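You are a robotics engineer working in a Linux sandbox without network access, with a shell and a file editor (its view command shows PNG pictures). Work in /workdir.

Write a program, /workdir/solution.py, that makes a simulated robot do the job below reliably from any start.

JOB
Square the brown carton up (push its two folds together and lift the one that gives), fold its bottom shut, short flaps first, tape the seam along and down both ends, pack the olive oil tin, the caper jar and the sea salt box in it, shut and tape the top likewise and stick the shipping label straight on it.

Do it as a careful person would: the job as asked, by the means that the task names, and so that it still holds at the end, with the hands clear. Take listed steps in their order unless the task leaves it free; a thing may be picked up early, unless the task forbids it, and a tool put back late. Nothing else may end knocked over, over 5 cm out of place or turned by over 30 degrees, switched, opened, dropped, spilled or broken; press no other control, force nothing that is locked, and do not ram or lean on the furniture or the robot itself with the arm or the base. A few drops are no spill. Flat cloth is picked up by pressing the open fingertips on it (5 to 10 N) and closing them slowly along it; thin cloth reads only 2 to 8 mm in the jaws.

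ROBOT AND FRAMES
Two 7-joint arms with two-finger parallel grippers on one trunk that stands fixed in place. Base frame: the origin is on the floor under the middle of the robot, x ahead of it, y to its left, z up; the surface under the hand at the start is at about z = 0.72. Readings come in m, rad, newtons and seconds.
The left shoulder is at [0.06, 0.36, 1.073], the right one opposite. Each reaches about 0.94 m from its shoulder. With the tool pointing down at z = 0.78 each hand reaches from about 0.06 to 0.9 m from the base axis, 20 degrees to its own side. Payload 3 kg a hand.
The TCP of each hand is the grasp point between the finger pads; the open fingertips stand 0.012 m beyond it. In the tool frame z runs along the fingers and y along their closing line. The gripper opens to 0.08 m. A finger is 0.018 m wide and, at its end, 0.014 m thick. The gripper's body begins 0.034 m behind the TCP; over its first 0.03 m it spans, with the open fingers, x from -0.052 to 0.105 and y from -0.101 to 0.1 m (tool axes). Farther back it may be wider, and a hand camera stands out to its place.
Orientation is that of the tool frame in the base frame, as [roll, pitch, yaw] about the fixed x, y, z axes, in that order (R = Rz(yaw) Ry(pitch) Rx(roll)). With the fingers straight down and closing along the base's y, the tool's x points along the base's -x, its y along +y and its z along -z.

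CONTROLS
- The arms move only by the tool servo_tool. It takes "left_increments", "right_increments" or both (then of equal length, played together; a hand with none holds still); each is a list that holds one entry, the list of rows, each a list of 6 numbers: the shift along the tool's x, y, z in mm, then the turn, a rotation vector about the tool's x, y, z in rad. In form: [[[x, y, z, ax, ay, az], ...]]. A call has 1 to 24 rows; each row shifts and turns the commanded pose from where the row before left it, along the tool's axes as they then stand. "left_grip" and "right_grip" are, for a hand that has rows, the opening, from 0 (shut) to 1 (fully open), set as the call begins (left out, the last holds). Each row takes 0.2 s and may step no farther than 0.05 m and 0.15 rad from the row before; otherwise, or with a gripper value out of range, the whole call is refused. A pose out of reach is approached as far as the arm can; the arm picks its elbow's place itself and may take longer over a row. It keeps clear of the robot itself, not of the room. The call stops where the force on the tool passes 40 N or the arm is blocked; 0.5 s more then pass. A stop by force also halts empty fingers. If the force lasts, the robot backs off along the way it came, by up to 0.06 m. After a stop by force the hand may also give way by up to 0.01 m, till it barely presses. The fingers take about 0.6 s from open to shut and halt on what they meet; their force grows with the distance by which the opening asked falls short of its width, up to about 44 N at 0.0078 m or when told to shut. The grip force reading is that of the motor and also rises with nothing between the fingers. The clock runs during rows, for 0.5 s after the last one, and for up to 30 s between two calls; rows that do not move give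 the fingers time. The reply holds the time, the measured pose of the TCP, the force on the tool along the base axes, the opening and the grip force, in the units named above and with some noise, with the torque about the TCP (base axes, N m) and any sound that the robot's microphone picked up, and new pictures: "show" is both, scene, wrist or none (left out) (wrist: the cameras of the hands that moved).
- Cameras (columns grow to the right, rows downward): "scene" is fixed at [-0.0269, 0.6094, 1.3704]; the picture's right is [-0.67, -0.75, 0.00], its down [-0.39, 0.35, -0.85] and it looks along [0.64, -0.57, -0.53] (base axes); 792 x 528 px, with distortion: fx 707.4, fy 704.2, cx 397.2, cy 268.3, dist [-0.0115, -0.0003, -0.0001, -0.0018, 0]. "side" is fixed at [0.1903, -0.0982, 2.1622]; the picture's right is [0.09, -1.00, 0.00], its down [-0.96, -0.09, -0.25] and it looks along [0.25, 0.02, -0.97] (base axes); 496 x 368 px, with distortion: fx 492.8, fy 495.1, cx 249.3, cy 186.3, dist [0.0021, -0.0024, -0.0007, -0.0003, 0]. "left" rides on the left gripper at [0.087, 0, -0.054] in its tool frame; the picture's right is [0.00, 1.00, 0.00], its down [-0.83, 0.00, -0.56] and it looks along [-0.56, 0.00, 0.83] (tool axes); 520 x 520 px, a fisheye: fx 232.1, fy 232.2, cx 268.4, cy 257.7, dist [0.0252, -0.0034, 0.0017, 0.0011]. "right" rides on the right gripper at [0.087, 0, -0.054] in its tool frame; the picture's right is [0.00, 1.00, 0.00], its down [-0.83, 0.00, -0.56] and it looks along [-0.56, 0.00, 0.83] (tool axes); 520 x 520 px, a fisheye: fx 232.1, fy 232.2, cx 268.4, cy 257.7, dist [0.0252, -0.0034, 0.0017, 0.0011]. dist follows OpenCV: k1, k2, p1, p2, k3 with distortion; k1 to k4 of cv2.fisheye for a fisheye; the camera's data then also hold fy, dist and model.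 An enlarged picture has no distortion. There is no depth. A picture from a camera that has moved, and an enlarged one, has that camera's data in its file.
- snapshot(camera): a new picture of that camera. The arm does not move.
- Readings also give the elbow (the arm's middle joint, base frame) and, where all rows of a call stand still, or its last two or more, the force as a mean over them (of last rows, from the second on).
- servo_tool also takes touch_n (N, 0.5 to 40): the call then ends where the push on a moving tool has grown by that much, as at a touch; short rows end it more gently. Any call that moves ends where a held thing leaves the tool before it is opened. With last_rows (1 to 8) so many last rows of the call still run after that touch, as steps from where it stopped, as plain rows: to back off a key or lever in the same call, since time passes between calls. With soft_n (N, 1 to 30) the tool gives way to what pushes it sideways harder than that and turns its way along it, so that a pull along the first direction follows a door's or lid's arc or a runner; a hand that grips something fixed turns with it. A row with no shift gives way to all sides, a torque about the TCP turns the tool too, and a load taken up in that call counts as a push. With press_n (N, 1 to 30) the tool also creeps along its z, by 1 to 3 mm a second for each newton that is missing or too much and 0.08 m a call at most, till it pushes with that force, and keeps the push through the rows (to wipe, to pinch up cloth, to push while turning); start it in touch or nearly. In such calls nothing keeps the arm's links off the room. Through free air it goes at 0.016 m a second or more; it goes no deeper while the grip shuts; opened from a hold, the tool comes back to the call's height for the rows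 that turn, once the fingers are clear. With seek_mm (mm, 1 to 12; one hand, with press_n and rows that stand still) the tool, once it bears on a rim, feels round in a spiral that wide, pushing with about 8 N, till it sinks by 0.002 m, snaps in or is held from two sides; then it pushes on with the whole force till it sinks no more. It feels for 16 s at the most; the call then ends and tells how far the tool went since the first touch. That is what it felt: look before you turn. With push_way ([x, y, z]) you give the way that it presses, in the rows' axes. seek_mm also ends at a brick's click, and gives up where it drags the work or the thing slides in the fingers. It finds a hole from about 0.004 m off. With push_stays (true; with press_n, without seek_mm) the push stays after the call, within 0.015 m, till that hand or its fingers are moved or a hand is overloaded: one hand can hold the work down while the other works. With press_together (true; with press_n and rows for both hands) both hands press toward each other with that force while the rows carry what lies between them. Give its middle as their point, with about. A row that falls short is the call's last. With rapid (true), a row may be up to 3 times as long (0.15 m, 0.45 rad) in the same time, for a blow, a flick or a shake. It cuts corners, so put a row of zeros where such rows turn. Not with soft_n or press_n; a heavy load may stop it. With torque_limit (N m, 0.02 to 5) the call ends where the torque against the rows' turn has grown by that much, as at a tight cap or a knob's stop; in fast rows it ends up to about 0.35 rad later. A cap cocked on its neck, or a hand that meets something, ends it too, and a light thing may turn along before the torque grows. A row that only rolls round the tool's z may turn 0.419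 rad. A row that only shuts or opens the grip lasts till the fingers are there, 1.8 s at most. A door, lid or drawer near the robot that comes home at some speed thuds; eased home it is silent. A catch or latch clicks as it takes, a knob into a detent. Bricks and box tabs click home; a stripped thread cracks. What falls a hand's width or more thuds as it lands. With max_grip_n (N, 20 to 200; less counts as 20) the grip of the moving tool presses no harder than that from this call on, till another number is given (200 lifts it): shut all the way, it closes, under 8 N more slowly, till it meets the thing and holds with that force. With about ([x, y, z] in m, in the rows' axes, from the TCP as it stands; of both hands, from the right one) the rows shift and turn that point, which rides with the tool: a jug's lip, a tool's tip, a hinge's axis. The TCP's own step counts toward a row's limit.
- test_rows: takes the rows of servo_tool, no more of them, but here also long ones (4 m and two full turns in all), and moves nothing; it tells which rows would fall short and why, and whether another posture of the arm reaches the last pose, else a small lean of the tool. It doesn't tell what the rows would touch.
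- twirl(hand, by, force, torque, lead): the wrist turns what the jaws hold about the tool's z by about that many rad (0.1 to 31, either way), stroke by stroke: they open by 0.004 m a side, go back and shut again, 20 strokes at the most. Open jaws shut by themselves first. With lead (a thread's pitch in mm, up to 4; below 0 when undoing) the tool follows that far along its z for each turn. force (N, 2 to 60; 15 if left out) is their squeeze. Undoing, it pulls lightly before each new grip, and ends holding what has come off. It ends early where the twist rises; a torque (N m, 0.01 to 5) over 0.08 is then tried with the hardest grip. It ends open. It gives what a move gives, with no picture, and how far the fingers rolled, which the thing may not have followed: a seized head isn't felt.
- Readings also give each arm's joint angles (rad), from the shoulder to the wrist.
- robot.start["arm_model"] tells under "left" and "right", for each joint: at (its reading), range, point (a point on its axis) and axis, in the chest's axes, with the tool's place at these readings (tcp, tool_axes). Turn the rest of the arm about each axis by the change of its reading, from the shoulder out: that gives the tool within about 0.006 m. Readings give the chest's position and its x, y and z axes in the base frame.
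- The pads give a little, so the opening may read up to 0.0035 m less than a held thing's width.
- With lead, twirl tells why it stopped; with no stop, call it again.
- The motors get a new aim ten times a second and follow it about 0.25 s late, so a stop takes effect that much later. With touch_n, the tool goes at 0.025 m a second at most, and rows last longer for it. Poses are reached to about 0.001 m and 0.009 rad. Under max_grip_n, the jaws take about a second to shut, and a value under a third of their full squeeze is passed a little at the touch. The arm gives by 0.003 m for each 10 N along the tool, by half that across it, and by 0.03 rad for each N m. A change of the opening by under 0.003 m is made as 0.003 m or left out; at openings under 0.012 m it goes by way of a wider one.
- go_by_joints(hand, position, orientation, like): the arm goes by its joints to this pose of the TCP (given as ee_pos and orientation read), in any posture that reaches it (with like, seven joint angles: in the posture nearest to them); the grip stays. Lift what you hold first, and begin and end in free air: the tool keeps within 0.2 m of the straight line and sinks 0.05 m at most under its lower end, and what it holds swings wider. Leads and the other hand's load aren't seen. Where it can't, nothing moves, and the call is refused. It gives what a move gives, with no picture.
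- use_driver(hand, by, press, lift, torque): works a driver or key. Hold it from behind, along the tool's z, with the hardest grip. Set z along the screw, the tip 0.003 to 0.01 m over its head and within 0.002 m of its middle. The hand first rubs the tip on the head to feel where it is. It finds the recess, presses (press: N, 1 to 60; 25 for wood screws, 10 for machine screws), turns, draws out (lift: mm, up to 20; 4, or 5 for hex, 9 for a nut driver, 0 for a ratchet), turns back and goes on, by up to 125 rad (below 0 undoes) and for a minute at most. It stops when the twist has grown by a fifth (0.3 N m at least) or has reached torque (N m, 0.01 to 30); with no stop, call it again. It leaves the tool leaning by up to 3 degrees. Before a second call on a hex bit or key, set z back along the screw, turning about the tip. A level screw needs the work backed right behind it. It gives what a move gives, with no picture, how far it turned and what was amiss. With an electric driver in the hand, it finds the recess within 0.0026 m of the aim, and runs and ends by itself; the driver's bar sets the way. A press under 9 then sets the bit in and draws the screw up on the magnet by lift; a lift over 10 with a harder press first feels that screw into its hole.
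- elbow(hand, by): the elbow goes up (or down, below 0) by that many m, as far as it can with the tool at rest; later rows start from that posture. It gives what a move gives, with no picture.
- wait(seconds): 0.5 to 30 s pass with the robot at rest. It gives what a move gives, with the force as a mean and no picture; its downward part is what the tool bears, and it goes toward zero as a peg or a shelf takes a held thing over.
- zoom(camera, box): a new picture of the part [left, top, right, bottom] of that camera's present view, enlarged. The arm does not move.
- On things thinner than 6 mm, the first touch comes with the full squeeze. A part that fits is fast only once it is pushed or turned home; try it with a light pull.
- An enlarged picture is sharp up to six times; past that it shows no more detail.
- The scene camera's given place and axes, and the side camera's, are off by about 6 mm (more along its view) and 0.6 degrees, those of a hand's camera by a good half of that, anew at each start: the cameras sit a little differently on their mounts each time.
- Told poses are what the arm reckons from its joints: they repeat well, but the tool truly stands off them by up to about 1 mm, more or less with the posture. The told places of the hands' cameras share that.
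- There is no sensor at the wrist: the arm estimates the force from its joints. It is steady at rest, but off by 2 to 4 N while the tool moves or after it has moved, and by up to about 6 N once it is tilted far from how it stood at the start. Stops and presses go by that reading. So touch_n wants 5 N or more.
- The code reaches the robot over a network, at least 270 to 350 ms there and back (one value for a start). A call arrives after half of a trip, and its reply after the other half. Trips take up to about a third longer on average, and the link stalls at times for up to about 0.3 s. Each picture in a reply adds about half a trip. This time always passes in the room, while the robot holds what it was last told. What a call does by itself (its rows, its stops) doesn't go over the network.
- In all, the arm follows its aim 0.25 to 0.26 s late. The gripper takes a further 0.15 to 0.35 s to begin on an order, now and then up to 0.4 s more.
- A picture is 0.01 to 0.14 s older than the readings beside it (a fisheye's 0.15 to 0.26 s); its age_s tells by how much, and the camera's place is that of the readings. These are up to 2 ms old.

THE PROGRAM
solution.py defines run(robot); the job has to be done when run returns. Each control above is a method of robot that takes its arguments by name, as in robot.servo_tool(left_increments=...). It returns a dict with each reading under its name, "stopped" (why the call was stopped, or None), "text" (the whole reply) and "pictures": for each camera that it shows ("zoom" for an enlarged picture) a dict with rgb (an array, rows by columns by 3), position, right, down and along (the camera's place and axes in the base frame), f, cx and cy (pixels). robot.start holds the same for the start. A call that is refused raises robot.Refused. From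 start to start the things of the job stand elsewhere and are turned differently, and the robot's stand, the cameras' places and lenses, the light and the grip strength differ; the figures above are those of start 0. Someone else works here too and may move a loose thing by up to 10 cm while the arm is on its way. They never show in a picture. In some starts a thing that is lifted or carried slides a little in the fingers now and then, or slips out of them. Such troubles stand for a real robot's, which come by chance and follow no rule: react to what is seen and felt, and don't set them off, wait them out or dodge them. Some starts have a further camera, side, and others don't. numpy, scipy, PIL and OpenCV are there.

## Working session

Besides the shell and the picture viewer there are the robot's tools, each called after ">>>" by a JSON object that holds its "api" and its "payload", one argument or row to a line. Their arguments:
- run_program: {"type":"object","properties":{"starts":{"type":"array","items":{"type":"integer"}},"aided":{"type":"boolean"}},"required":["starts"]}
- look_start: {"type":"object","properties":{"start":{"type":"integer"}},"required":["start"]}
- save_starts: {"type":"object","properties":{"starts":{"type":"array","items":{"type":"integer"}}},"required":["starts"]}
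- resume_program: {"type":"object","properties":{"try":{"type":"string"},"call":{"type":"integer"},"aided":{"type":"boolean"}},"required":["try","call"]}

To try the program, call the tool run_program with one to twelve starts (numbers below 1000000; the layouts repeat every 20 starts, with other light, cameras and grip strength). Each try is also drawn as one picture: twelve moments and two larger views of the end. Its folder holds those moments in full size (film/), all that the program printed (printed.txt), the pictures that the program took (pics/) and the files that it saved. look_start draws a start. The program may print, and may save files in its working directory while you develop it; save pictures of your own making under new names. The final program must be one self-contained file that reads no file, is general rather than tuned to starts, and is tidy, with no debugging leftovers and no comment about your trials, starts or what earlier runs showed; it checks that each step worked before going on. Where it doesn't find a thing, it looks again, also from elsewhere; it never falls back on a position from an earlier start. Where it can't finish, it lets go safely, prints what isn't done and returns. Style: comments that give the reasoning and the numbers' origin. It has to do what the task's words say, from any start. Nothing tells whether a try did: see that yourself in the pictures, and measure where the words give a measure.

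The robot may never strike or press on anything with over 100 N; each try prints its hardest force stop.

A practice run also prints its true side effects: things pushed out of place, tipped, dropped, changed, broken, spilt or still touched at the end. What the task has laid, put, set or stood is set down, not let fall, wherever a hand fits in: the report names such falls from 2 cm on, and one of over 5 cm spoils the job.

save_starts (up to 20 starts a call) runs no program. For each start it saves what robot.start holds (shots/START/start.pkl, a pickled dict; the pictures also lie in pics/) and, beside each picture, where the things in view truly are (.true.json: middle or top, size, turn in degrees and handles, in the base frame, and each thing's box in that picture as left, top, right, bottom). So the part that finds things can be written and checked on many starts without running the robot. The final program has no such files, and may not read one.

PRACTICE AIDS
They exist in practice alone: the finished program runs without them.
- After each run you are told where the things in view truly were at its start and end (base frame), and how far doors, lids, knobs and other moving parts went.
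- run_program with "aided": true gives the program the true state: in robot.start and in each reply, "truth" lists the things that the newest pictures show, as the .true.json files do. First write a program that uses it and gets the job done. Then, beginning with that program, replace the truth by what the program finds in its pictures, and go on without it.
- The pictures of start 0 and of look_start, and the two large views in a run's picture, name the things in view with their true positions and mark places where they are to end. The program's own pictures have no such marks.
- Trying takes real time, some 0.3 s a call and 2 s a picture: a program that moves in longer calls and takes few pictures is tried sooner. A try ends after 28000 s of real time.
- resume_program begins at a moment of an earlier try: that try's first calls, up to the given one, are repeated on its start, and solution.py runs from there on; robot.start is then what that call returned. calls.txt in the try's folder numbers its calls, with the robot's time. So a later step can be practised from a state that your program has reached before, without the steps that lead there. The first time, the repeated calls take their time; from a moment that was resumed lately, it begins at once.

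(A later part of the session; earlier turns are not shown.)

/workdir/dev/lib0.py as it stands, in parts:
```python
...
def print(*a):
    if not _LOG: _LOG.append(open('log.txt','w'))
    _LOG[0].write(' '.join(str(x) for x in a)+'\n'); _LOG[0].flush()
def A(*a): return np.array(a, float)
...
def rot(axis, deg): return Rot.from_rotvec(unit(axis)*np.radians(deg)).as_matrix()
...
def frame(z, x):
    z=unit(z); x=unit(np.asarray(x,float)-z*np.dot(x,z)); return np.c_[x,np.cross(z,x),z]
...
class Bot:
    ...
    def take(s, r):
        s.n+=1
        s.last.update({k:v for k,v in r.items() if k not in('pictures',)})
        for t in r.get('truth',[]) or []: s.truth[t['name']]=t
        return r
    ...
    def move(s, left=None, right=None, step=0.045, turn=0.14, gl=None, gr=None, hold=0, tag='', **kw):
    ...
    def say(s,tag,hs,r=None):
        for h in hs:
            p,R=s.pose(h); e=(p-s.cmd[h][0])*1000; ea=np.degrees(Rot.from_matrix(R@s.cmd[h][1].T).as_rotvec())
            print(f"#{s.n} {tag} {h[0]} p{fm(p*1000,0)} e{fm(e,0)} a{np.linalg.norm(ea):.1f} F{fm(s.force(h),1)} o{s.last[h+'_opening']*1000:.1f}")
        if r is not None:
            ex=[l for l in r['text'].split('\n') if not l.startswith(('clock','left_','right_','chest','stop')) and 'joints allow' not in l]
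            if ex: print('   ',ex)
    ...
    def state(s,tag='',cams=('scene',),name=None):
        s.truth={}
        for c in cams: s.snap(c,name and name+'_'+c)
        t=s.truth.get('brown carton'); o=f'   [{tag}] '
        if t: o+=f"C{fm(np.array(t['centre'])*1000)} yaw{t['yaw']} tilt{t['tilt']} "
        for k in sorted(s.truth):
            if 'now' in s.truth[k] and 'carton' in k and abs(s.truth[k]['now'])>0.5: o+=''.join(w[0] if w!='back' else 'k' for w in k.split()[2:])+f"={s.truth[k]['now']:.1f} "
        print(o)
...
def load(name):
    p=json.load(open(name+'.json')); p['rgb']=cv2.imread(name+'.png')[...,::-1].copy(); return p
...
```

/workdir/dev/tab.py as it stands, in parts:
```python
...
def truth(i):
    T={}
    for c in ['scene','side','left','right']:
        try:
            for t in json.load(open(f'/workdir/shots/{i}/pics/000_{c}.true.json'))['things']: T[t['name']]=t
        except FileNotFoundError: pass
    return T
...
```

```bash
cd /workdir; cat dev/e3.py; cat dev/e4.py; cat dev/e5.py; cat dev/tab.py; cat dev/M dev/L dev/mk.sh
```

```text
T=0.72
def run(robot):
    b=Bot(robot)
    c=np.array(b.truth['brown carton']['centre']); c[2]=T
    mid=c+A(0,-0.07,0)
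    b.move(right=(mid+A(0,0,0.035),DOWN))
    b.move(right=(mid+A(0,0,0.0225),DOWN),tag='touch',step=0.002,hold=3)
    p=b.cmd['right'][0]
    b.move(right=(p+A(0,0.05,0),DOWN),step=0.01,tag='slide')
    b.move(right=(p+A(0,0.05,0.08),DOWN))
    b.state('slid')
    def corner(side,lean,pt):
        R=rot(X,-side*lean)@frame(-Z,side*Y)
        return pt-R@A(-0.009,0,0.012),R
    for (ll,lh,rl,rh,d) in [(0,0.001,0,0.001,0.005),(0,0.001,0,0.001,0.008),(0,0.001,0,0.001,0.011),(8,0.003,8,0.009,0.005),(8,0.003,8,0.009,0.008),(8,0.003,8,0.009,0.011),(0,0.001,0,0.001,0.014)]:
        print('CONFIG',ll,lh,rl,rh,d)
        c=np.array(b.truth['brown carton']['centre']); c[2]=T
        L=lambda d,z=0: corner(1,ll,c+A(0,0.105-d,lh+z)); R=lambda d,z=0: corner(-1,rl,c+A(0,-0.245+d,rh+z))
        b.move(left=L(-0.01,0.03),right=R(-0.01,0.03),gl=0.05,gr=0.05)
        b.move(left=L(-0.01),right=R(-0.01),step=0.01)
        b.move(left=L(d),right=R(d),step=0.002,hold=2)
        b.move(left=L(d),right=R(d,0.015),step=0.002,hold=2,tag='lift')
        b.state()
        if d==0.014: break
        b.move(left=L(d),right=R(d),step=0.003)
        b.move(left=L(-0.01),right=R(-0.01),step=0.005)
        b.move(left=L(-0.01,0.03),right=R(-0.01,0.03))
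        b.state()
    def pre(a): return np.interp(a,[8,14,25,60],[0.014,0.006,0.003,0.002])
    def RR(a): 
        r=np.radians(a); return R(pre(a)+0.14*(1-np.cos(r))-0.004*np.sin(r),0.14*np.sin(r)-0.005)
    a0=8
    for a in (20,40,60):
        xs=np.arange(a0+2,a+0.1,2)
        b.move(left=[L(pre(x)) for x in xs],right=[RR(x) for x in xs],hold=2,tag=f'arc{a}'); a0=a
        b.state(str(a),name=f'a{a}')
    xs=np.arange(58,15,-2)
    b.move(right=[(RR(x)[0]+A(0,-(60-x)*0.0005,0),RR(x)[1]) for x in xs],tag='rel')
    b.state('released',name='rel')
    b.take(robot.wait(seconds=10))
    b.state('later')
T=0.72
def run(robot):
    b=Bot(robot)
    def gs(tag,name=None):
        b.truth={}; b.snap('scene',name); t=b.truth.get('red tape gun')
        if not t: b.snap('right'); t=b.truth.get('red tape gun')
        p,R=b.pose('right')
        if t: print(tag,'gun in tool',fm(R.T@(np.array(t['centre'])-p)*1000),fm(R.T@(np.array(t['handles'][0])-p)*1000),t['yaw'],t['tilt'],fm(b.q('right'),2))
    t=b.truth['red tape gun']; G=rot(Z,t['yaw']); o=np.array(t['handles'][0])+G@A(0.007,0,0)
    Tg=A(0.03,0,0.002); Rg=DOWN
    p=o+G@Tg; R=G@Rg
    b.move(right=(p+A(0,0,0.1),R),gr=0.05); b.move(right=(p,R),step=0.02); 
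    b.grip('right',0,hold=3,tag='grip'); gs('gripped')
    b.move(right=(p+A(0,0,0.05),R),step=0.01,hold=3,tag='lift'); gs('lifted','lift')
    b.move(right=(p+A(0,0,0.25),R),step=0.03)
    ROLLER=A(0.222,-0.0336,0)
    G0=np.c_[-Z,X,-Y]
    def gun(P,lean):
        Gw=rot(Y,-lean)@G0
        return P+Gw@(Tg-ROLLER),Gw@Rg
    c=np.array(b.truth['brown carton']['centre']) if 'brown carton' in b.truth else A(0.476,-0.036,0.722)
    P=A(c[0]+0.09,c[1]-0.16,T+0.013+0.012)
    b.move(right=gun(P+A(0,0,0.1),20),step=0.03,turn=0.1,hold=3,tag='work'); gs('work','work')
    b.move(right=gun(P+A(0,0,0.02),20),step=0.02,hold=3,tag='near')
    b.move(right=gun(P-A(0,0,0.015),20),step=0.002,touch_n=5,tag='touch'); gs('touch','touch')
    print('roller',b.pose('right')[0]-(gun(P,20)[0]))
    dz=(b.pose('right')[0]-(gun(P,20)[0]))[2]-0.002; P=P+A(0,0,dz)
    for k,d in enumerate([0,0.02,0.06,0.12]):
        b.move(right=gun(P-A(d,0,0),20),step=0.005,hold=3,tag=f'roll{d}'); gs('roll',f'roll{k}')
    b.zoom('right',[160,60,370,270],'w0')
    b.move(right=gun(P-A(d,0,-0.03),20),step=0.005,hold=3,tag=f'up'); gs('up','up')
    b.zoom('right',[160,60,370,270],'w1')
T=0.72
def run(robot):
    b=Bot(robot)
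    Tg=A(0.03,0,0.002); Rg=DOWN; ROLLER=A(0.222,-0.0336,0); G0=np.c_[-Z,X,-Y]
    def gun(P,lean):
        Gw=rot(Y,-lean)@G0
        return P+Gw@(Tg-ROLLER),Gw@Rg
    P=A(0.51,-0.001,0.7303+0.0125)
    b.move(left=(A(0.5,0.3,1.0),frame(-Z,Y)))
    b.move(left=campose(A(0.48,0.22,0.90),A(0,-0.2,-0.13),A(0,1,-2)),tag='obs')
    def look(n):
        c=b.snap('left'); u,v=project(c,A(0.47,0,0.75)); b.zoom('left',[u-90,v-90,u+90,v+90],n)
    b.move(right=gun(P+A(0,0,0.02),10),step=0.03,hold=3,tag='up')
    b.move(right=gun(P+A(0,0,-0.001),10),step=0.002,hold=3,tag='dn'); look('a')
    b.move(right=gun(P+A(-0.05,0,-0.001),10),step=0.004,hold=3,tag='roll'); look('b')
    b.move(right=gun(P+A(-0.05,0,-0.003),10),step=0.002,hold=3,tag='more')
    b.move(right=gun(P+A(-0.11,0,-0.003),10),step=0.004,hold=3,tag='roll'); look('c')
    b.move(right=gun(P+A(-0.11,0,0.03),10),step=0.004,hold=3,tag='up'); look('d')
import json,pickle,numpy as np
def truth(i):
    T={}
    for c in ['scene','side','left','right']:
        try:
            for t in json.load(open(f'/workdir/shots/{i}/pics/000_{c}.true.json'))['things']: T[t['name']]=t
        except FileNotFoundError: pass
    return T
if __name__=='__main__':
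  for i in range(20):
    T=truth(i); s=f'{i:2d} '
    for k,n in [('brown carton','C'),('red tape gun','G'),('shipping label','L'),('olive oil tin','T'),('caper jar','J'),('sea salt box','S'),('carton leaflet','F'),('black lid','B')]:
        t=T.get(k)
        s+= f"{n}({t['centre'][0]:.2f},{t['centre'][1]:+.2f},{t['yaw']:+4.0f}) " if t else n+'(      -        ) '
    print(s)
#!/usr/bin/env python3
"""M cols width names... : montage of pictures of the last run -> /tmp/a.jpg"""
import sys,glob,cv2,numpy as np,os,re
ds=sorted(glob.glob('/workdir/runs/*'),key=lambda d:int(os.path.basename(d).split('_')[0]))
d=ds[-1]; a=sys.argv[1:]
if a[0].startswith('@'): d=[x for x in ds if int(os.path.basename(x).split('_')[0])==int(a[0][1:])][0]; a=a[1:]
n,w=int(a[0]),int(a[1]); fs=[]
for p in a[2:]: fs+=sorted(glob.glob(os.path.join(d,p+'.png')))
ims=[]
for f in fs:
    i=cv2.imread(f); i=cv2.resize(i,(w,int(w*i.shape[0]/i.shape[1])),interpolation=cv2.INTER_AREA)
    cv2.putText(i,os.path.basename(f)[:-4],(4,16),0,0.5,(0,255,255),1,cv2.LINE_AA); ims.append(i)
rows=[]
for k in range(0,len(ims),n):
    r=ims[k:k+n]; h=max(i.shape[0] for i in r)
    r=np.hstack([np.pad(i,((0,h-i.shape[0]),(0,0),(0,0))) for i in r]); rows.append(np.pad(r,((0,0),(0,n*w-r.shape[1]),(0,0))))
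cv2.imwrite('/tmp/a.jpg',np.vstack(rows),[1,90])
#!/bin/bash
d=$(ls -d /workdir/runs/* | sort -V | tail -1); echo $d; cat $d/log.txt | cut -c1-${1:-200}; tail -5 $d/printed.txt 2>/dev/null
#!/bin/bash
# usage: mk.sh file1 file2 ... -> solution.py
cd /workdir/dev; cat "$@" > ../solution.py
```

View /workdir/start0/pics/000_scene.png

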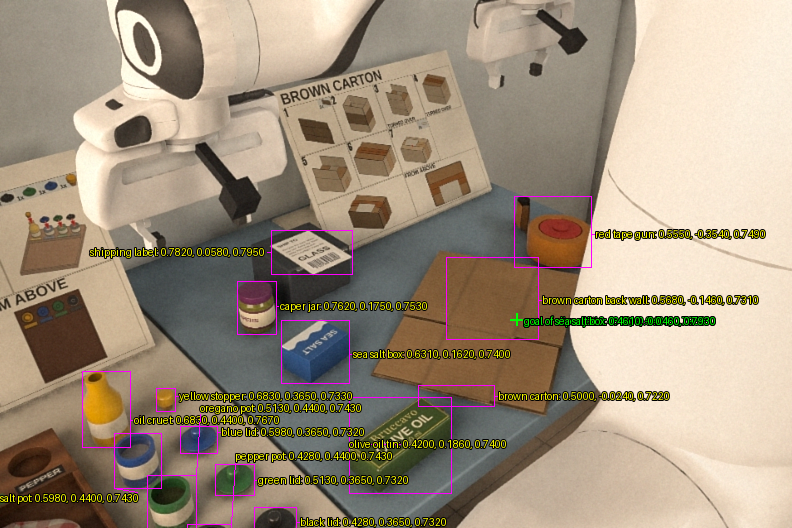

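```bash
cd /workdir; python3 dev/tab.py; python3 -c "
import sys; sys.path.insert(0,'dev')
from tab import *
for k,v in truth(6).items(): print(json.dumps(v))
"; cat runs/006_start5/log.txt | tail -30; cat runs/006_start5/calls.txt | tail -25
```

```text
 0 C(0.50,-0.02, -61) G(0.56,-0.35, +11) L(0.78,+0.06, -89) T(0.42,+0.19, -87) J(0.76,+0.17,-163) S(0.63,+0.16,+100) F(      -        ) B(0.43,+0.36, -90) 
 1 C(0.52,-0.13,-102) G(      -        ) L(0.71,-0.04, -76) T(0.45,+0.08,-110) J(0.76,+0.09, +89) S(0.61,+0.11, -26) F(      -        ) B(0.43,+0.27, -90) 
 2 C(0.53,-0.03, -72) G(      -        ) L(0.75,+0.07, -87) T(0.48,+0.25,  +9) J(0.59,+0.16, -26) S(0.83,+0.20,+160) F(      -        ) B(      -        ) 
 3 C(0.48,-0.21, -63) G(      -        ) L(0.73,-0.12, -98) T(0.47,+0.11, +25) J(0.48,-0.02,+133) S(0.79,+0.01, -42) F(      -        ) B(      -        ) 
 4 C(0.55,-0.03, -95) G(      -        ) L(0.70,+0.08, -69) T(0.42,+0.14,-178) J(0.36,+0.24,+135) S(0.58,+0.16, -43) F(      -        ) B(0.38,+0.36, -90) 
 5 C(0.52,-0.12, -90) G(      -        ) L(0.74,-0.04, -90) T(0.42,+0.16, -38) J(0.60,+0.14, -19) S(0.76,+0.09, -99) F(      -        ) B(0.43,+0.27, -90) 
 6 C(0.48,-0.04, -91) G(0.54,-0.37,  +9) L(0.72,-0.04,-111) T(0.47,+0.21,-140) J(0.59,+0.12,+103) S(0.72,+0.19,+168) F(      -        ) B(0.43,+0.36, -90) 
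 7 C(0.42,-0.16, -95) G(0.49,-0.52,  +9) L(0.71,-0.05,-113) T(0.40,+0.05,-157) J(0.59,-0.02,-117) S(0.64,+0.08,-107) F(      -        ) B(      -        ) 
 8 C(0.48,-0.05, -98) G(      -        ) L(0.66,-0.01,-108) T(0.33,+0.14,-129) J(0.47,+0.14, -36) S(0.61,+0.12, +12) F(      -        ) B(      -        ) 
 9 C(0.47,-0.23, -90) G(0.50,-0.58, +10) L(0.69,-0.14, -90) T(0.47,+0.07, -24) J(0.40,-0.06,+127) S(0.66,+0.04, +92) F(      -        ) B(      -        ) 
10 C(0.37,-0.02, -97) G(      -        ) L(0.61,-0.01, -85) T(0.32,+0.20, -58) J(0.52,+0.25, +34) S(0.53,+0.13,+140) F(      -        ) B(      -        ) 
11 C(0.54,-0.20, -81) G(0.55,-0.51,  +8) L(0.71,-0.05,-101) T(0.41,+0.06, +41) J(0.68,+0.09, -97) S(0.56,+0.04,-124) F(      -        ) B(      -        ) 
12 C(0.41,-0.11,-105) G(      -        ) L(0.61,+0.02, -97) T(0.45,+0.10,  -6) J(0.64,+0.13,-163) S(0.41,+0.23, +17) F(      -        ) B(      -        ) 
13 C(0.47,-0.09, -77) G(0.59,-0.42, +11) L(0.70,-0.04, -78) T(0.43,+0.14, +78) J(0.62,+0.17,-176) S(0.52,+0.12, -82) F(      -        ) B(      -        ) 
14 C(0.48,-0.12, -90) G(0.48,-0.46, +11) L(0.67,-0.01, -77) T(0.39,+0.14, -69) J(0.31,-0.00,+151) S(0.62,+0.13, +62) F(0.76,-0.35, -91) B(      -        ) 
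15 C(0.55,-0.06,-105) G(      -        ) L(0.75,-0.16, -70) T(0.54,+0.18,-160) J(0.68,+0.10,+161) S(0.84,+0.06,-172) F(      -        ) B(0.48,+0.27, -90) 
16 C(0.45,-0.23, -87) G(      -        ) L(0.67,-0.08,-110) T(0.40,-0.02, -57) J(0.52,-0.05, -48) S(0.55,+0.04, +94) F(      -        ) B(0.38,+0.17, -90) 
17 C(0.49,-0.20,-123) G(0.48,-0.51, +10) L(0.74,-0.06, -85) T(0.38,+0.04,-125) J(0.54,-0.01, +19) S(0.65,+0.04,-102) F(      -        ) B(      -        ) 
18 C(0.42,-0.12, -92) G(      -        ) L(0.65,-0.03, -95) T(0.37,+0.08, +61) J(0.51,+0.09, +38) S(0.62,+0.09,-162) F(0.79,-0.33, -91) B(      -        ) 
19 C(0.55,-0.13, -88) G(0.59,-0.46,  +8) L(0.76,-0.11,-107) T(0.51,+0.08,-105) J(0.62,+0.12,-128) S(0.77,+0.12,+164) F(      -        ) B(      -        ) 
{"name": "brown carton", "centre": [0.476, -0.036, 0.722], "size": [0.21, 0.101, 0.004], "yaw": -91.0, "tilt": 0, "foot_top_z": [0.72, 0.723]}
{"name": "olive oil tin", "centre": [0.474, 0.214, 0.74], "size": [0.133, 0.054, 0.04], "yaw": -140.0, "tilt": 0, "foot_top_z": [0.72, 0.76], "box": [458, 75, 521, 172]}
{"name": "brown carton inside", "top": [0.431, -0.035, 0.793], "size": [0.198, 0.128], "yaw": -91.0}
{"name": "caper jar", "centre": [0.593, 0.118, 0.753], "size": [0.052, 0.052, 0.065], "yaw": 103.0, "tilt": 0, "foot_top_z": [0.72, 0.785], "box": [429, 158, 476, 201]}
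{"name": "sea salt box", "centre": [0.72, 0.187, 0.74], "size": [0.08, 0.054, 0.04], "yaw": 168.0, "tilt": 0, "foot_top_z": [0.72, 0.76], "box": [431, 214, 475, 261]}
{"name": "shipping label", "centre": [0.716, -0.039, 0.795], "size": [0.076, 0.114, 0.0], "yaw": -111.0, "tilt": 0, "foot_top_z": [0.794, 0.796], "box": [337, 208, 409, 282]}
{"name": "brown carton back top flap", "centre": [0.561, -0.177, 0.731], "handles": [[0.588, -0.177, 0.731]], "moves": "turns", "axis": [0.01, 1.0, 0.0], "pivot": [0.525, -0.176, 0.731], "now": 0.0, "shut_open": [90.0, 0.0], "box": [216, 116, 362, 166]}
{"name": "brown carton right top flap", "centre": [0.556, -0.212, 0.724], "handles": [[0.583, -0.212, 0.724]], "moves": "turns", "axis": [-0.01, -1.0, 0.03], "pivot": [0.52, -0.211, 0.724], "now": -0.0, "shut_open": [90.0, 0.0]}
{"name": "red tape gun", "centre": [0.54, -0.366, 0.749], "size": [0.307, 0.125, 0.058], "yaw": 9.0, "tilt": 0, "foot_top_z": [0.72, 0.778], "handles": [[0.45, -0.398, 0.749]], "box": [77, 24, 227, 239]}
{"name": "green lid", "centre": [0.513, 0.365, 0.732], "size": [0.044, 0.044, 0.025], "yaw": -90.0, "tilt": 0, "foot_top_z": [0.72, 0.745], "box": [512, 145, 531, 174]}
{"name": "brown carton back wall", "centre": [0.474, -0.176, 0.731], "moves": "turns", "axis": [-1.0, 0.01, 0.0], "pivot": [0.473, -0.281, 0.729], "now": 178.0, "shut_open": [90.0, 0.0], "box": [205, 50, 378, 125]}
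{"name": "blue lid", "centre": [0.598, 0.365, 0.732], "size": [0.044, 0.044, 0.025], "yaw": -90.0, "tilt": 0, "foot_top_z": [0.72, 0.745], "box": [504, 182, 519, 205]}
{"name": "label feeder", "centre": [0.74, -0.048, 0.757], "size": [0.12, 0.118, 0.075], "yaw": -111.0, "tilt": 0, "foot_top_z": [0.72, 0.795], "box": [311, 205, 405, 296]}
{"name": "black lid", "centre": [0.428, 0.365, 0.732], "size": [0.044, 0.044, 0.025], "yaw": -90.0, "tilt": 0, "foot_top_z": [0.72, 0.745]}
{"name": "oregano pot", "centre": [0.513, 0.44, 0.743], "size": [0.044, 0.044, 0.046], "yaw": -90.0, "tilt": 0, "foot_top_z": [0.72, 0.766], "box": [527, 161, 532, 174]}
{"name": "brown carton right wall", "centre": [0.474, -0.211, 0.724], "moves": "turns", "axis": [-1.0, 0.01, 0.0], "pivot": [0.475, -0.141, 0.723], "now": 2.0, "shut_open": [90.0, 0.0]}
#36 lift l p(525,35,734) e(1,5,0) a0.3 F(0.5,10.1,3.4) o49.9
#36 lift r p(525,-334,756) e(1,-4,1) a0.3 F(-1.4,-12.0,-0.3) o49.9
   [] C(525,-80,725) yaw-90.0 tilt2 kw=175.3 lw=4.7 rw=4.7 
   [] C(524,-79,722) yaw-90.0 tilt0 kw=178.0 lw=2.0 rw=2.0 
CONFIG 8 0.003 8 0.009 0.008
#45 lift l p(526,37,733) e(2,8,-0) a0.7 F(0.9,18.3,4.0) o49.9
#45 lift r p(525,-332,756) e(1,-5,1) a0.4 F(-0.6,-19.9,2.0) o49.9
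   [] C(524,-79,722) yaw-90.0 tilt0 kw=171.0 lw=9.0 rw=9.0 
   [] C(524,-78,722) yaw-90.0 tilt0 kw=178.0 lw=2.0 rw=2.0 
CONFIG 8 0.003 8 0.009 0.011
#54 lift l p(526,38,733) e(2,11,-1) a1.0 F(1.1,25.8,6.1) o50.2
#54 lift r p(525,-331,756) e(1,-8,2) a0.5 F(0.1,-23.0,3.1) o49.9
   [] C(524,-77,722) yaw-90.0 tilt0 kw=170.9 lw=9.1 rw=9.1 
   [] C(524,-77,722) yaw-90.0 tilt0 kw=178.0 lw=2.0 rw=2.0 
CONFIG 0 0.001 0 0.001 0.014
#63 lift l p(526,38,732) e(2,15,-1) a1.1 F(2.3,33.0,6.3) o49.9
#63 lift r p(524,-328,749) e(0,-11,1) a0.8 F(-0.8,-34.6,4.9) o49.9
   [] C(524,-76,722) yaw-90.0 tilt0 kw=171.5 lw=8.6 rw=8.5 
#65 arc20 l p(525,38,732) e(1,5,-1) a0.4 F(2.3,11.1,2.5) o49.9
#65 arc20 r p(524,-323,777) e(-0,-3,1) a0.3 F(-1.3,-14.1,4.2) o49.9
   [20] C(524,-77,722) yaw-90.0 tilt0 kw=159.2 lw=20.8 rw=20.8 
#67 arc40 l p(525,38,732) e(1,3,-1) a0.4 F(2.5,4.7,-0.2) o49.9
#67 arc40 r p(525,-299,820) e(1,-1,2) a0.4 F(-0.9,-8.9,4.8) o49.9
   [40] C(524,-78,722) yaw-90.0 tilt0 kw=138.7 lw=41.3 rw=41.3 
#69 arc60 l p(526,42,736) e(2,7,3) a2.2 F(-0.3,18.0,11.1) o49.9
#69 arc60 r p(524,-267,850) e(-1,-5,1) a0.4 F(-3.1,-17.2,0.1) o49.9
   [60] C(525,-80,722) yaw-90.0 tilt0 kw=120.0 lw=60.0 rw=60.0 
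#71 rel r p(524,-341,766) e(0,2,-0) a0.3 F(-0.4,-1.2,2.8) o49.9
   [released] C(524,-80,722) yaw-90.0 tilt0 kw=157.4 lw=22.6 
   [later] C(524,-80,722) yaw-90.0 tilt0 kw=157.4 lw=22.6 
50 79.8 s snapshot
51 81.0 s servo_tool
52 82.4 s servo_tool
53 85.8 s servo_tool
54 88.7 s servo_tool
55 89.0 s snapshot
56 91.0 s servo_tool
57 92.8 s servo_tool
58 94.0 s servo_tool
59 94.4 s snapshot
60 95.7 s servo_tool
61 97.2 s servo_tool
62 100.8 s servo_tool
63 103.6 s servo_tool
64 103.9 s snapshot
65 106.5 s servo_tool
66 106.9 s snapshot
67 110.3 s servo_tool
68 110.7 s snapshot
69 114.1 s servo_tool
70 114.4 s snapshot
71 119.8 s servo_tool
72 120.2 s snapshot
73 131.2 s wait
74 131.5 s snapshot
```

```bash
cd /workdir; python3 -c "
import pickle,numpy as np
np.set_printoptions(precision=4,suppress=True)
for i in (6,7):
  s=pickle.load(open(f'shots/{i}/start.pkl','rb'))
  if i==6: print(s.keys())
  for h in ('left','right'):
    m=s['arm_model'][h]
    if h=='left' or i==6: print(h,m)
  print(s['chest position'],s['chest axes'])
"; python3 -c "import mujoco" ; which gcc g++ cc; python3 -c "import numba"; python3 -c "import matplotlib; print('mpl')"
```

```text
dict_keys(['stopped', 'text', 'clock', 'left_ee_pos', 'left_orientation', 'left_contact_force', 'left_moment', 'left_opening', 'left_finger_force', 'left_joint angles', 'left_elbow', 'right_ee_pos', 'right_orientation', 'right_contact_force', 'right_moment', 'right_opening', 'right_finger_force', 'right_joint angles', 'right_elbow', 'chest position', 'chest axes', 'pictures', 'arm_model'])
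left {'at': [0.03683, -0.24295, 0.08063, 2.38604, 0.02321, 0.99815, 0.10123], 'range': [[-2.86234, 2.86234], [-1.72788, 1.72788], [-2.86234, 2.86234], [0.10472, 3.03687], [-2.86234, 2.86234], [-0.57596, 3.12414], [-3.64774, 2.07694]], 'point': [[0.06, 0.36, 0.0], [0.06, 0.36, 0.0], [-0.016, 0.3628, 0.3067], [0.0635, 0.3532, 0.3265], [0.4288, 0.3137, 0.1877], [0.4288, 0.3137, 0.1877], [0.5163, 0.3047, 0.0806]], 'axis': [[0.0, 0.0, -1.0], [0.0367, 0.9993, 0.0], [0.2405, -0.0088, -0.9706], [0.1147, 0.9932, 0.0194], [-0.8359, 0.086, 0.542], [0.1023, 0.9948, -0.0001], [0.0003, 0.0001, 1.0]], 'slides': [False, False, False, False, False, False, False], 'tcp': [0.5163, 0.3047, -0.0194], 'tool_axes': [[-1.0, 0.0012, 0.0003], [0.0012, 1.0, -0.0001], [-0.0003, -0.0001, -1.0]]}
right {'at': [0.17907, 0.12898, 0.09721, 2.00032, -0.01484, 1.01334, 0.28362], 'range': [[-2.86234, 2.86234], [-1.72788, 1.72788], [-2.86234, 2.86234], [0.10472, 3.03687], [-2.86234, 2.86234], [-0.57596, 3.12414], [-3.64774, 2.07694]], 'point': [[0.06, -0.36, 0.0], [0.06, -0.36, 0.0], [0.1, -0.3528, 0.3134], [0.1787, -0.3304, 0.3028], [0.5338, -0.2283, 0.1695], [0.5338, -0.2283, 0.1695], [0.6182, -0.2037, 0.0625]], 'axis': [[0.0, 0.0, 1.0], [-0.1782, 0.984, 0.0], [0.1266, 0.0229, 0.9917], [-0.272, 0.9622, 0.0125], [0.8145, 0.2371, -0.5294], [-0.2795, 0.9601, -0.0001], [-0.0004, -0.0002, -1.0]], 'slides': [False, False, False, False, False, False, False], 'tcp': [0.6182, -0.2037, -0.0375], 'tool_axes': [[-1.0, 0.0004, 0.0004], [0.0004, 1.0, -0.0002], [-0.0004, -0.0002, -1.0]]}
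[-0.0001, 0.0001, 1.073] [[1.0, -0.0004, 0.0], [0.0004, 1.0, 0.0], [0.0, 0.0, 1.0]]
left {'at': [0.26721, -0.13753, 0.0829, 2.23507, 0.01257, 1.04353, 0.34208], 'range': [[-2.86234, 2.86234], [-1.72788, 1.72788], [-2.86234, 2.86234], [0.10472, 3.03687], [-2.86234, 2.86234], [-0.57596, 3.12414], [-3.64774, 2.07694]], 'point': [[0.06, 0.36, 0.0], [0.06, 0.36, 0.0], [0.0182, 0.3714, 0.313], [0.095, 0.3434, 0.3243], [0.4463, 0.2169, 0.2024], [0.4463, 0.2169, 0.2024], [0.5292, 0.1873, 0.0954]], 'axis': [[0.0, 0.0, -1.0], [0.264, 0.9645, 0.0], [0.1323, -0.0362, -0.9906], [0.3422, 0.9396, 0.0113], [-0.814, 0.2904, 0.5031], [0.3362, 0.9418, 0.0005], [-0.0003, -0.0004, 1.0]], 'slides': [False, False, False, False, False, False, False], 'tcp': [0.5292, 0.1874, -0.0046], 'tool_axes': [[-1.0, 0.0007, -0.0003], [0.0007, 1.0, 0.0004], [0.0003, 0.0004, -1.0]]}
[0.0001, 0.0001, 1.073] [[1.0, -0.0004, 0.0], [0.0004, 1.0, 0.0], [0.0, 0.0, 1.0]]which: no gcc in (/usr/local/sbin:/usr/local/bin:/usr/sbin:/usr/bin:/sbin:/bin)
which: no g++ in (/usr/local/sbin:/usr/local/bin:/usr/sbin:/usr/bin:/sbin:/bin)
which: no cc in (/usr/local/sbin:/usr/local/bin:/usr/sbin:/usr/bin:/sbin:/bin)
Traceback (most recent call last):
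  File "<string>", line 1, in <module>
    import numba
ModuleNotFoundError: No module named 'numba'
Traceback (most recent call last):
  File "<string>", line 1, in <module>
    import matplotlib; print('mpl')
    ^^^^^^^^^^^^^^^^^
ModuleNotFoundError: No module named 'matplotlib'
```

```bash
cd /workdir; cat > dev/e6.py <<'EOF'
T=0.72
def run(robot):
    b=Bot(robot)
    t=b.truth['brown carton']; c=np.array(t['centre']); c[2]=T
    C=rot(Z,t['yaw']+90)
    def tip(side,lean,y,z,dx=0):
        R=C@rot(X,-side*lean)@frame(-Z,side*Y)
        return c+C@A(dx,y,z)-R@A(-0.009,0,0.012),R
    # left fold at y=.105, HR at -.105
    L=lambda d,z=0: tip(1,8,0.105-d,0.003+z,-0.012); R=lambda d,z=0: tip(-1,8,-0.245+d,0.009+z,-0.012)
    # slide left a little to clear the gun roll
    b.move(left=L(-0.01,0.1),right=R(-0.006,0.1),gl=0.04,gr=0.04)
    b.move(left=L(-0.01),right=R(-0.006),step=0.01,tag='down')
    b.move(left=L(0.011),right=R(0.011),step=0.002,hold=2)
    b.move(left=L(0.011),right=R(0.011,0.015),step=0.002,hold=2,tag='lift')
    b.state()
    def pre(a): return np.interp(a,[8,14,25,60,90,125],[0.011,0.006,0.003,0.002,0.001,0.0])
    def both(th,phi,lam):
        a=np.radians(th-phi); f=np.radians(phi); p=pre(th)
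        yl=-0.105+0.21*np.cos(f); zl=0.21*np.sin(f)
        yr=-0.105-0.14*np.cos(a); zr=0.14*np.sin(a)
        return tip(1,lam,yl+0.003*np.sin(np.radians(th))-p,zl+0.003-0.003*np.sin(f),-0.012), tip(-1,np.interp(th,[20,60],[8,0]),yr+p-0.004*np.sin(np.radians(min(th,90))),zr+0.004-0.005*np.sin(a),-0.012)
    def go(ths,tag):
        w=[both(x,max(0,x-68),np.interp(x,[30,62],[8,18])) for x in ths]
        b.move(left=[x[0] for x in w],right=[x[1] for x in w],hold=2,tag=tag); b.state(tag,name=tag)
    go(np.arange(10,41,2),'a040'); go(np.arange(42,69,2),'a068'); go(np.arange(70,91,2),'a090'); go(np.arange(92,107,2),'a106'); go(np.arange(108,123,2),'a122')
    go(np.arange(120,103,-2),'b104'); go(np.arange(102,95,-2),'b096')
    l,r=b.cmd['left'],b.cmd['right']
    b.move(left=(l[0]+C@A(0,0.015,0),C@rot(X,-30)@frame(-Z,Y)),step=0.001,tag='rel1'); b.state('rel1',name='c1')
    b.move(left=(l[0]+C@A(0,0.04,0),C@rot(X,-42)@frame(-Z,Y)),step=0.002,tag='rel2'); b.state('rel2',name='c2')
    l=b.cmd['left']
    b.move(left=(l[0]+C@A(0,0.03,0.12),l[1]),right=(r[0]+A(0,-0.03,0.12),r[1]),tag='away'); b.state('away',name='c3')
EOF
dev/mk.sh lib0.py e6.py
```

```text
(no output)
```

>>> {"api": "run_program", "payload": {
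  "starts": [6],
  "aided": true
}}

```text
start 6: the program ran to its end; ended at 51 s after 25 calls; force stops 0; side effects: none; picture: runs/010_start6/film.png
truly, at the start (base frame, m): brown carton middle [0.476, -0.036, 0.722], turned -91.0 degrees; olive oil tin middle [0.474, 0.214, 0.74], turned -140.0 degrees; brown carton inside top [0.431, -0.035, 0.793], turned -91.0 degrees; caper jar middle [0.593, 0.118, 0.753], turned 103.0 degrees; sea salt box middle [0.72, 0.187, 0.74], turned 168.0 degrees; shipping label middle [0.716, -0.039, 0.795], turned -111.0 degrees; brown carton back top flap middle [0.561, -0.177, 0.731], turned to 0.0 degrees (shut 90.0, open 0.0); brown carton right top flap middle [0.556, -0.212, 0.724], turned to -0.0 degrees (shut 90.0, open 0.0); red tape gun middle [0.54, -0.366, 0.749], turned 9.0 degrees; green lid middle [0.513, 0.365, 0.732], turned -90.0 degrees; brown carton back wall middle [0.474, -0.176, 0.731], turned to 178.0 degrees (shut 90.0, open 0.0); blue lid middle [0.598, 0.365, 0.732], turned -90.0 degrees; label feeder middle [0.74, -0.048, 0.757], turned -111.0 degrees; black lid middle [0.428, 0.365, 0.732], turned -90.0 degrees; oregano pot middle [0.513, 0.44, 0.743], turned -90.0 degrees; brown carton right wall middle [0.474, -0.211, 0.724], turned to 2.0 degrees (shut 90.0, open 0.0)
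truly, at the end (base frame, m): brown carton middle [0.473, -0.021, 0.722], turned -91.0 degrees; olive oil tin middle [0.474, 0.216, 0.74], turned -140.0 degrees; brown carton inside top [0.429, -0.021, 0.793], turned -91.0 degrees; caper jar middle [0.593, 0.118, 0.753], turned 103.0 degrees; sea salt box middle [0.72, 0.187, 0.74], turned 168.0 degrees; shipping label middle [0.716, -0.039, 0.795], turned -111.0 degrees; brown carton left wall middle [0.474, 0.048, 0.784], turned to 58.0 degrees (shut 90.0, open 0.0); brown carton back wall middle [0.472, -0.096, 0.844], turned to 122.0 degrees (shut 90.0, open 0.0); brown carton left bottom flap middle [0.391, 0.049, 0.784], turned to 0.0 degrees (shut 90.0, open 0.0); brown carton left top flap middle [0.556, 0.047, 0.784], turned to 0.0 degrees (shut 90.0, open 0.0); brown carton back bottom flap middle [0.386, -0.095, 0.844], turned to 0.0 degrees (shut 90.0, open 0.0); brown carton right wall middle [0.472, -0.165, 0.782], turned to 58.0 degrees (shut 90.0, open 0.0); brown carton back top flap middle [0.559, -0.096, 0.844], turned to 0.1 degrees (shut 90.0, open 0.0); brown carton right bottom flap middle [0.389, -0.164, 0.782], turned to 0.0 degrees (shut 90.0, open 0.0); brown carton right top flap middle [0.554, -0.166, 0.782], turned to -0.0 degrees (shut 90.0, open 0.0); brown carton front bottom flap middle [0.387, -0.021, 0.722], turned to 0.1 degrees (shut 90.0, open 0.0)
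truly, parts that move: brown carton back top flap turns from 90 (shut) to 0 (open) degrees: 0 at the start, 0 to 0.1 on the way, 0.1 at the end; brown carton right top flap turns from 90 (shut) to 0 (open) degrees: -0 at the start, -0 to -0 on the way, -0 at the end; brown carton back wall turns from 90 (shut) to 0 (open) degrees: 178 at the start, 59.2 to 178 on the way, 122 at the end; brown carton right wall turns from 90 (shut) to 0 (open) degrees: 2 at the start, 2 to 120.8 on the way, 58 at the end; brown carton left wall turns from 90 (shut) to 0 (open) degrees: 2 at the start, 2 to 120.8 on the way, 58 at the end; brown carton left bottom flap turns from 90 (shut) to 0 (open) degrees: 0 at the start, 0 to 0 on the way, 0 at the end; brown carton right bottom flap turns from 90 (shut) to 0 (open) degrees: -0 at the start, -0 to -0 on the way, 0 at the end; brown carton left top flap turns from 90 (shut) to 0 (open) degrees: 0 at the start, 0 to 0 on the way, 0 at the end
```

```bash
cd /workdir; dev/L; dev/M 3 520 'a*_scene' 'b*_scene' 'c*_scene'
```

```text
/workdir/runs/010_start6
#2 down l p(466,90,734) e(0,0,0) a0.1 F(0.6,-0.9,-0.5) o40.0
#2 down r p(460,-298,741) e(0,-0,2) a0.2 F(0.3,-1.0,4.5) o40.0
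#4 lift l p(467,79,733) e(1,10,-0) a0.9 F(2.1,25.2,3.5) o40.0
#4 lift r p(460,-289,756) e(-0,-9,1) a0.6 F(-1.0,-22.6,1.9) o40.0
   [] C(476,-36,722) yaw-91.0 tilt0 kw=171.2 lw=8.9 rw=8.8 
#6 a040 l p(466,81,734) e(0,1,0) a0.1 F(0.8,2.4,1.1) o39.9
#6 a040 r p(460,-260,823) e(-0,-2,1) a0.2 F(-0.6,-5.1,0.5) o40.0
   [a040] C(476,-36,723) yaw-91.0 tilt0 kw=141.4 lw=38.6 rw=38.6 
#8 a068 l p(467,82,738) e(1,-1,6) a2.5 F(-0.8,-2.3,12.7) o40.0
#8 a068 r p(461,-206,864) e(-0,-2,2) a0.3 F(0.3,-7.6,4.0) o40.0
   [a068] C(477,-36,725) yaw-91.0 tilt2 kw=111.8 lw=68.2 rw=68.2 
#10 a090 l p(466,68,809) e(-0,0,-0) a0.3 F(0.4,1.9,-1.4) o40.0
#10 a090 r p(460,-206,863) e(-1,-1,1) a0.4 F(0.2,-4.4,2.2) o40.0
   [a090] C(476,-41,761) yaw-91.0 tilt22 kw=92.2 lw=87.8 rw=87.8 
#12 a106 l p(465,40,858) e(-0,0,-1) a0.2 F(0.8,0.9,-0.2) o40.0
#12 a106 r p(460,-206,862) e(-1,-1,1) a0.4 F(-0.7,-2.9,0.0) o40.0
   [a106] C(475,-56,786) yaw-91.0 tilt38 kw=75.9 lw=104.1 rw=104.1 
#14 a122 l p(465,-2,899) e(0,0,-0) a0.2 F(0.5,4.6,-0.9) o40.0
#14 a122 r p(462,-208,863) e(1,-2,2) a0.5 F(-1.6,-3.8,1.8) o40.0
   [a122] C(475,-77,806) yaw-91.0 tilt54 kw=59.2 lw=120.8 rw=120.8 
#16 b104 l p(466,44,852) e(0,-0,-1) a0.3 F(0.6,-0.5,-1.1) o40.0
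#16 b104 r p(461,-207,863) e(0,-1,2) a0.1 F(0.2,-2.7,0.4) o40.0
   [b104] C(476,-54,783) yaw-91.0 tilt36 kw=77.7 lw=102.3 rw=102.3 
#18 b096 l p(465,59,827) e(-0,0,-1) a0.3 F(0.0,1.0,-2.5) o40.0
#18 b096 r p(461,-207,863) e(0,-1,2) a0.1 F(0.5,-2.4,0.1) o40.0
   [b096] C(475,-46,771) yaw-91.0 tilt28 kw=86.0 lw=94.0 rw=94.0 
#20 rel1 l p(466,73,828) e(-0,-1,-0) a0.3 F(0.4,-0.8,-1.3) o40.0
   [rel1] C(473,-21,722) yaw-91.0 tilt0 kw=122.0 lw=58.0 rw=58.0 
#22 rel2 l p(466,98,828) e(-0,-1,-1) a0.3 F(0.0,0.2,-2.2) o40.0
   [rel2] C(473,-21,722) yaw-91.0 tilt0 kw=122.0 lw=58.0 rw=58.0 
#24 away l p(467,129,948) e(0,-0,-1) a0.4 F(2.4,0.0,-3.1) o40.0
#24 away r p(461,-236,982) e(-0,-0,1) a0.2 F(1.1,-0.1,0.1) o40.0
   [away] C(473,-21,722) yaw-91.0 tilt0 kw=122.0 lw=58.0 rw=58.0 
```

View /tmp/a.jpg

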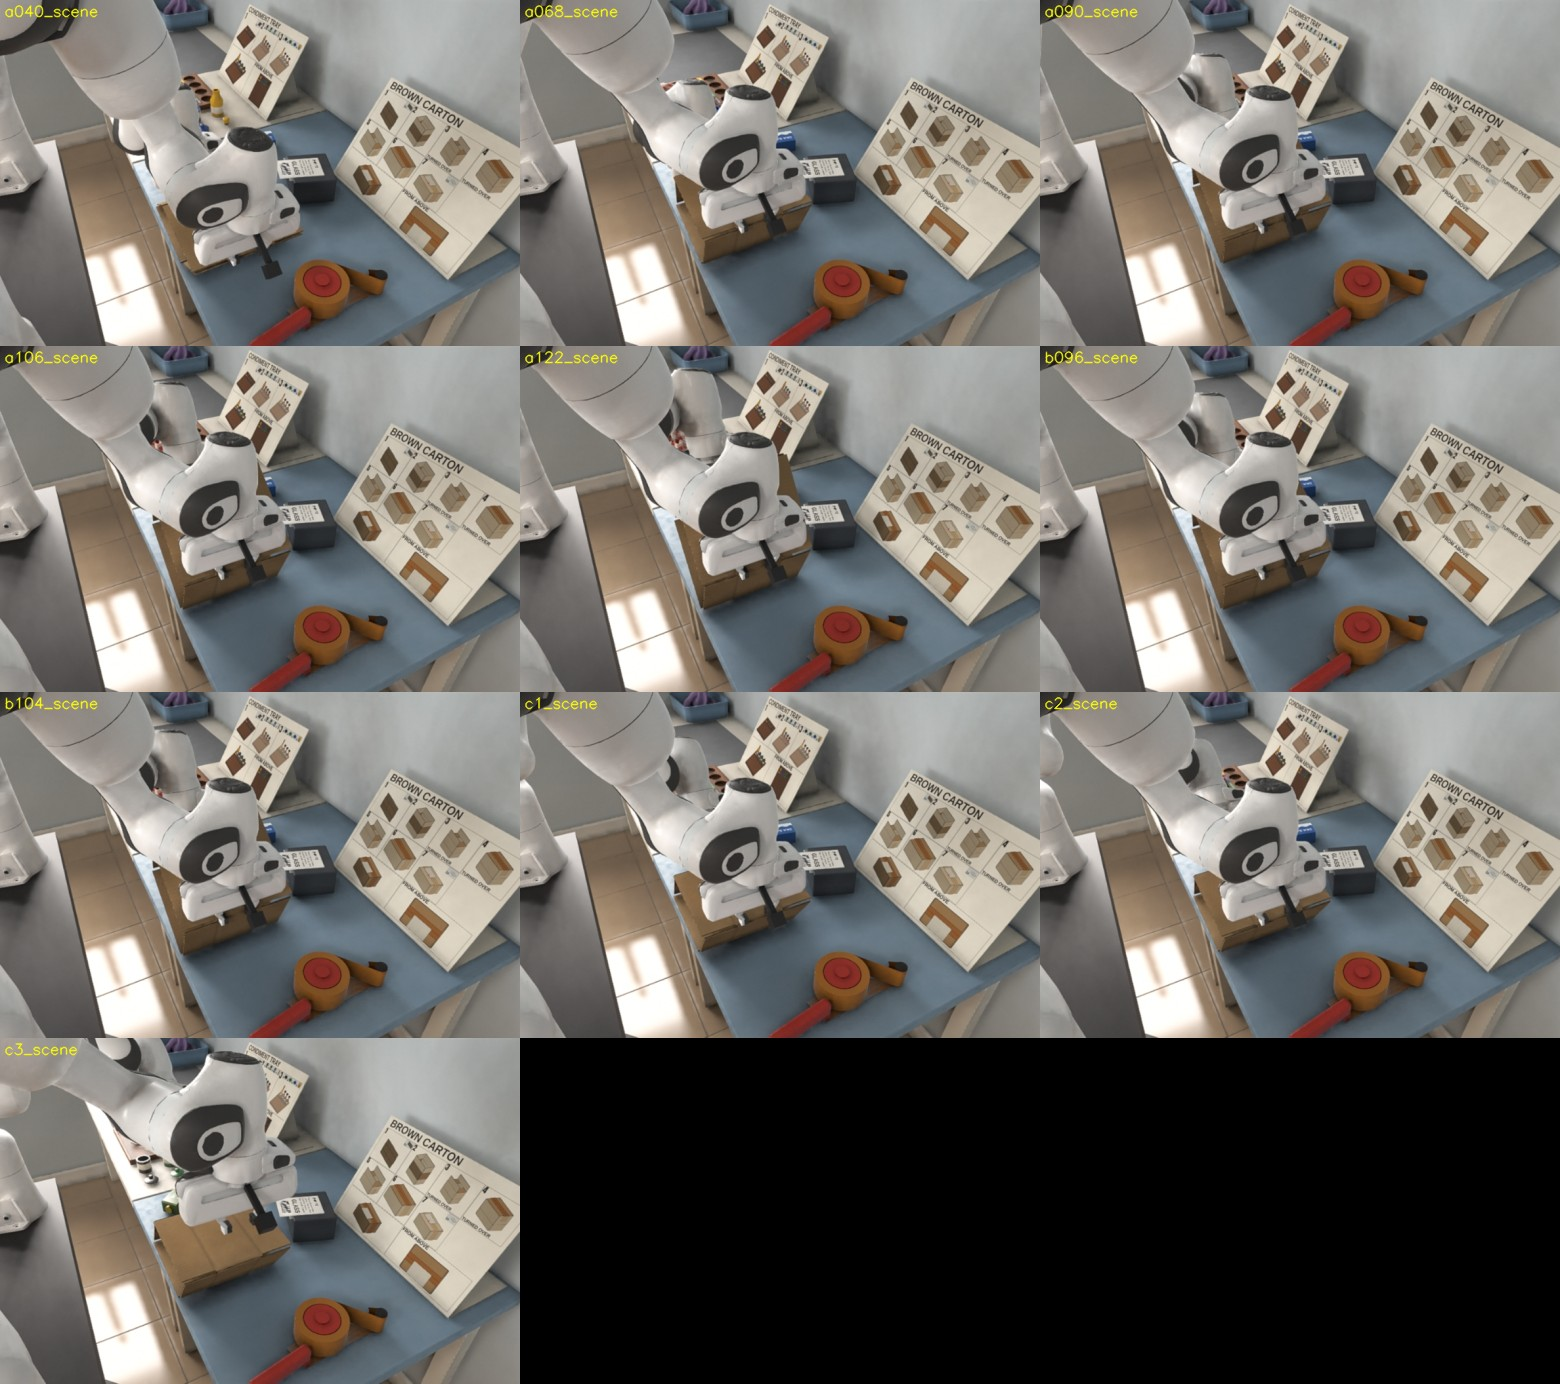

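```bash
cd /workdir; cat > dev/e7.py <<'EOF'
T=0.72
def run(robot):
    b=Bot(robot)
    c=A(0.476,-0.036,T); C=rot(Z,-1)
    def tip(side,lean,y,z,dx=0):
        R=C@rot(X,-side*lean)@frame(-Z,side*Y)
        return c+C@A(dx,y,z)-R@A(-0.009,0,0.012),R
    def pre(a): return np.interp(a,[8,14,25,60,90,125],[0.011,0.006,0.003,0.002,0.001,0.0])
    def both(th,phi,lam):
        a=np.radians(th-phi); f=np.radians(phi); p=pre(th)
        yl=-0.105+0.21*np.cos(f); zl=0.21*np.sin(f)
        yr=-0.105-0.14*np.cos(a); zr=0.14*np.sin(a)
        return tip(1,lam,yl+0.003*np.sin(np.radians(th))-p,zl+0.003-0.003*np.sin(f),-0.012), tip(-1,np.interp(th,[20,60],[8,0]),yr+p-0.004*np.sin(np.radians(min(th,90))),zr+0.004-0.005*np.sin(a),-0.012)
    def go(ths,tag):
        w=[both(x,max(0,x-68),np.interp(x,[30,62],[8,18])) for x in ths]
        b.move(left=[x[0] for x in w],right=[x[1] for x in w],hold=2,tag=tag); b.state(tag,name=tag)
    for k in range(6):
        b.take(robot.wait(seconds=10)); b.say('w',['left','right'])
    go(np.arange(120,103,-2),'b104'); go(np.arange(102,89,-2),'b090');  go(np.arange(88,67,-2),'b068')
    l,r=b.cmd['left'],b.cmd['right']
    b.move(right=(r[0]+A(0,-0.06,-0.01),r[1]),step=0.004,tag='away'); b.state('away',name='c3')
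EOF
dev/mk.sh lib0.py e7.py
```

```text
(no output)
```

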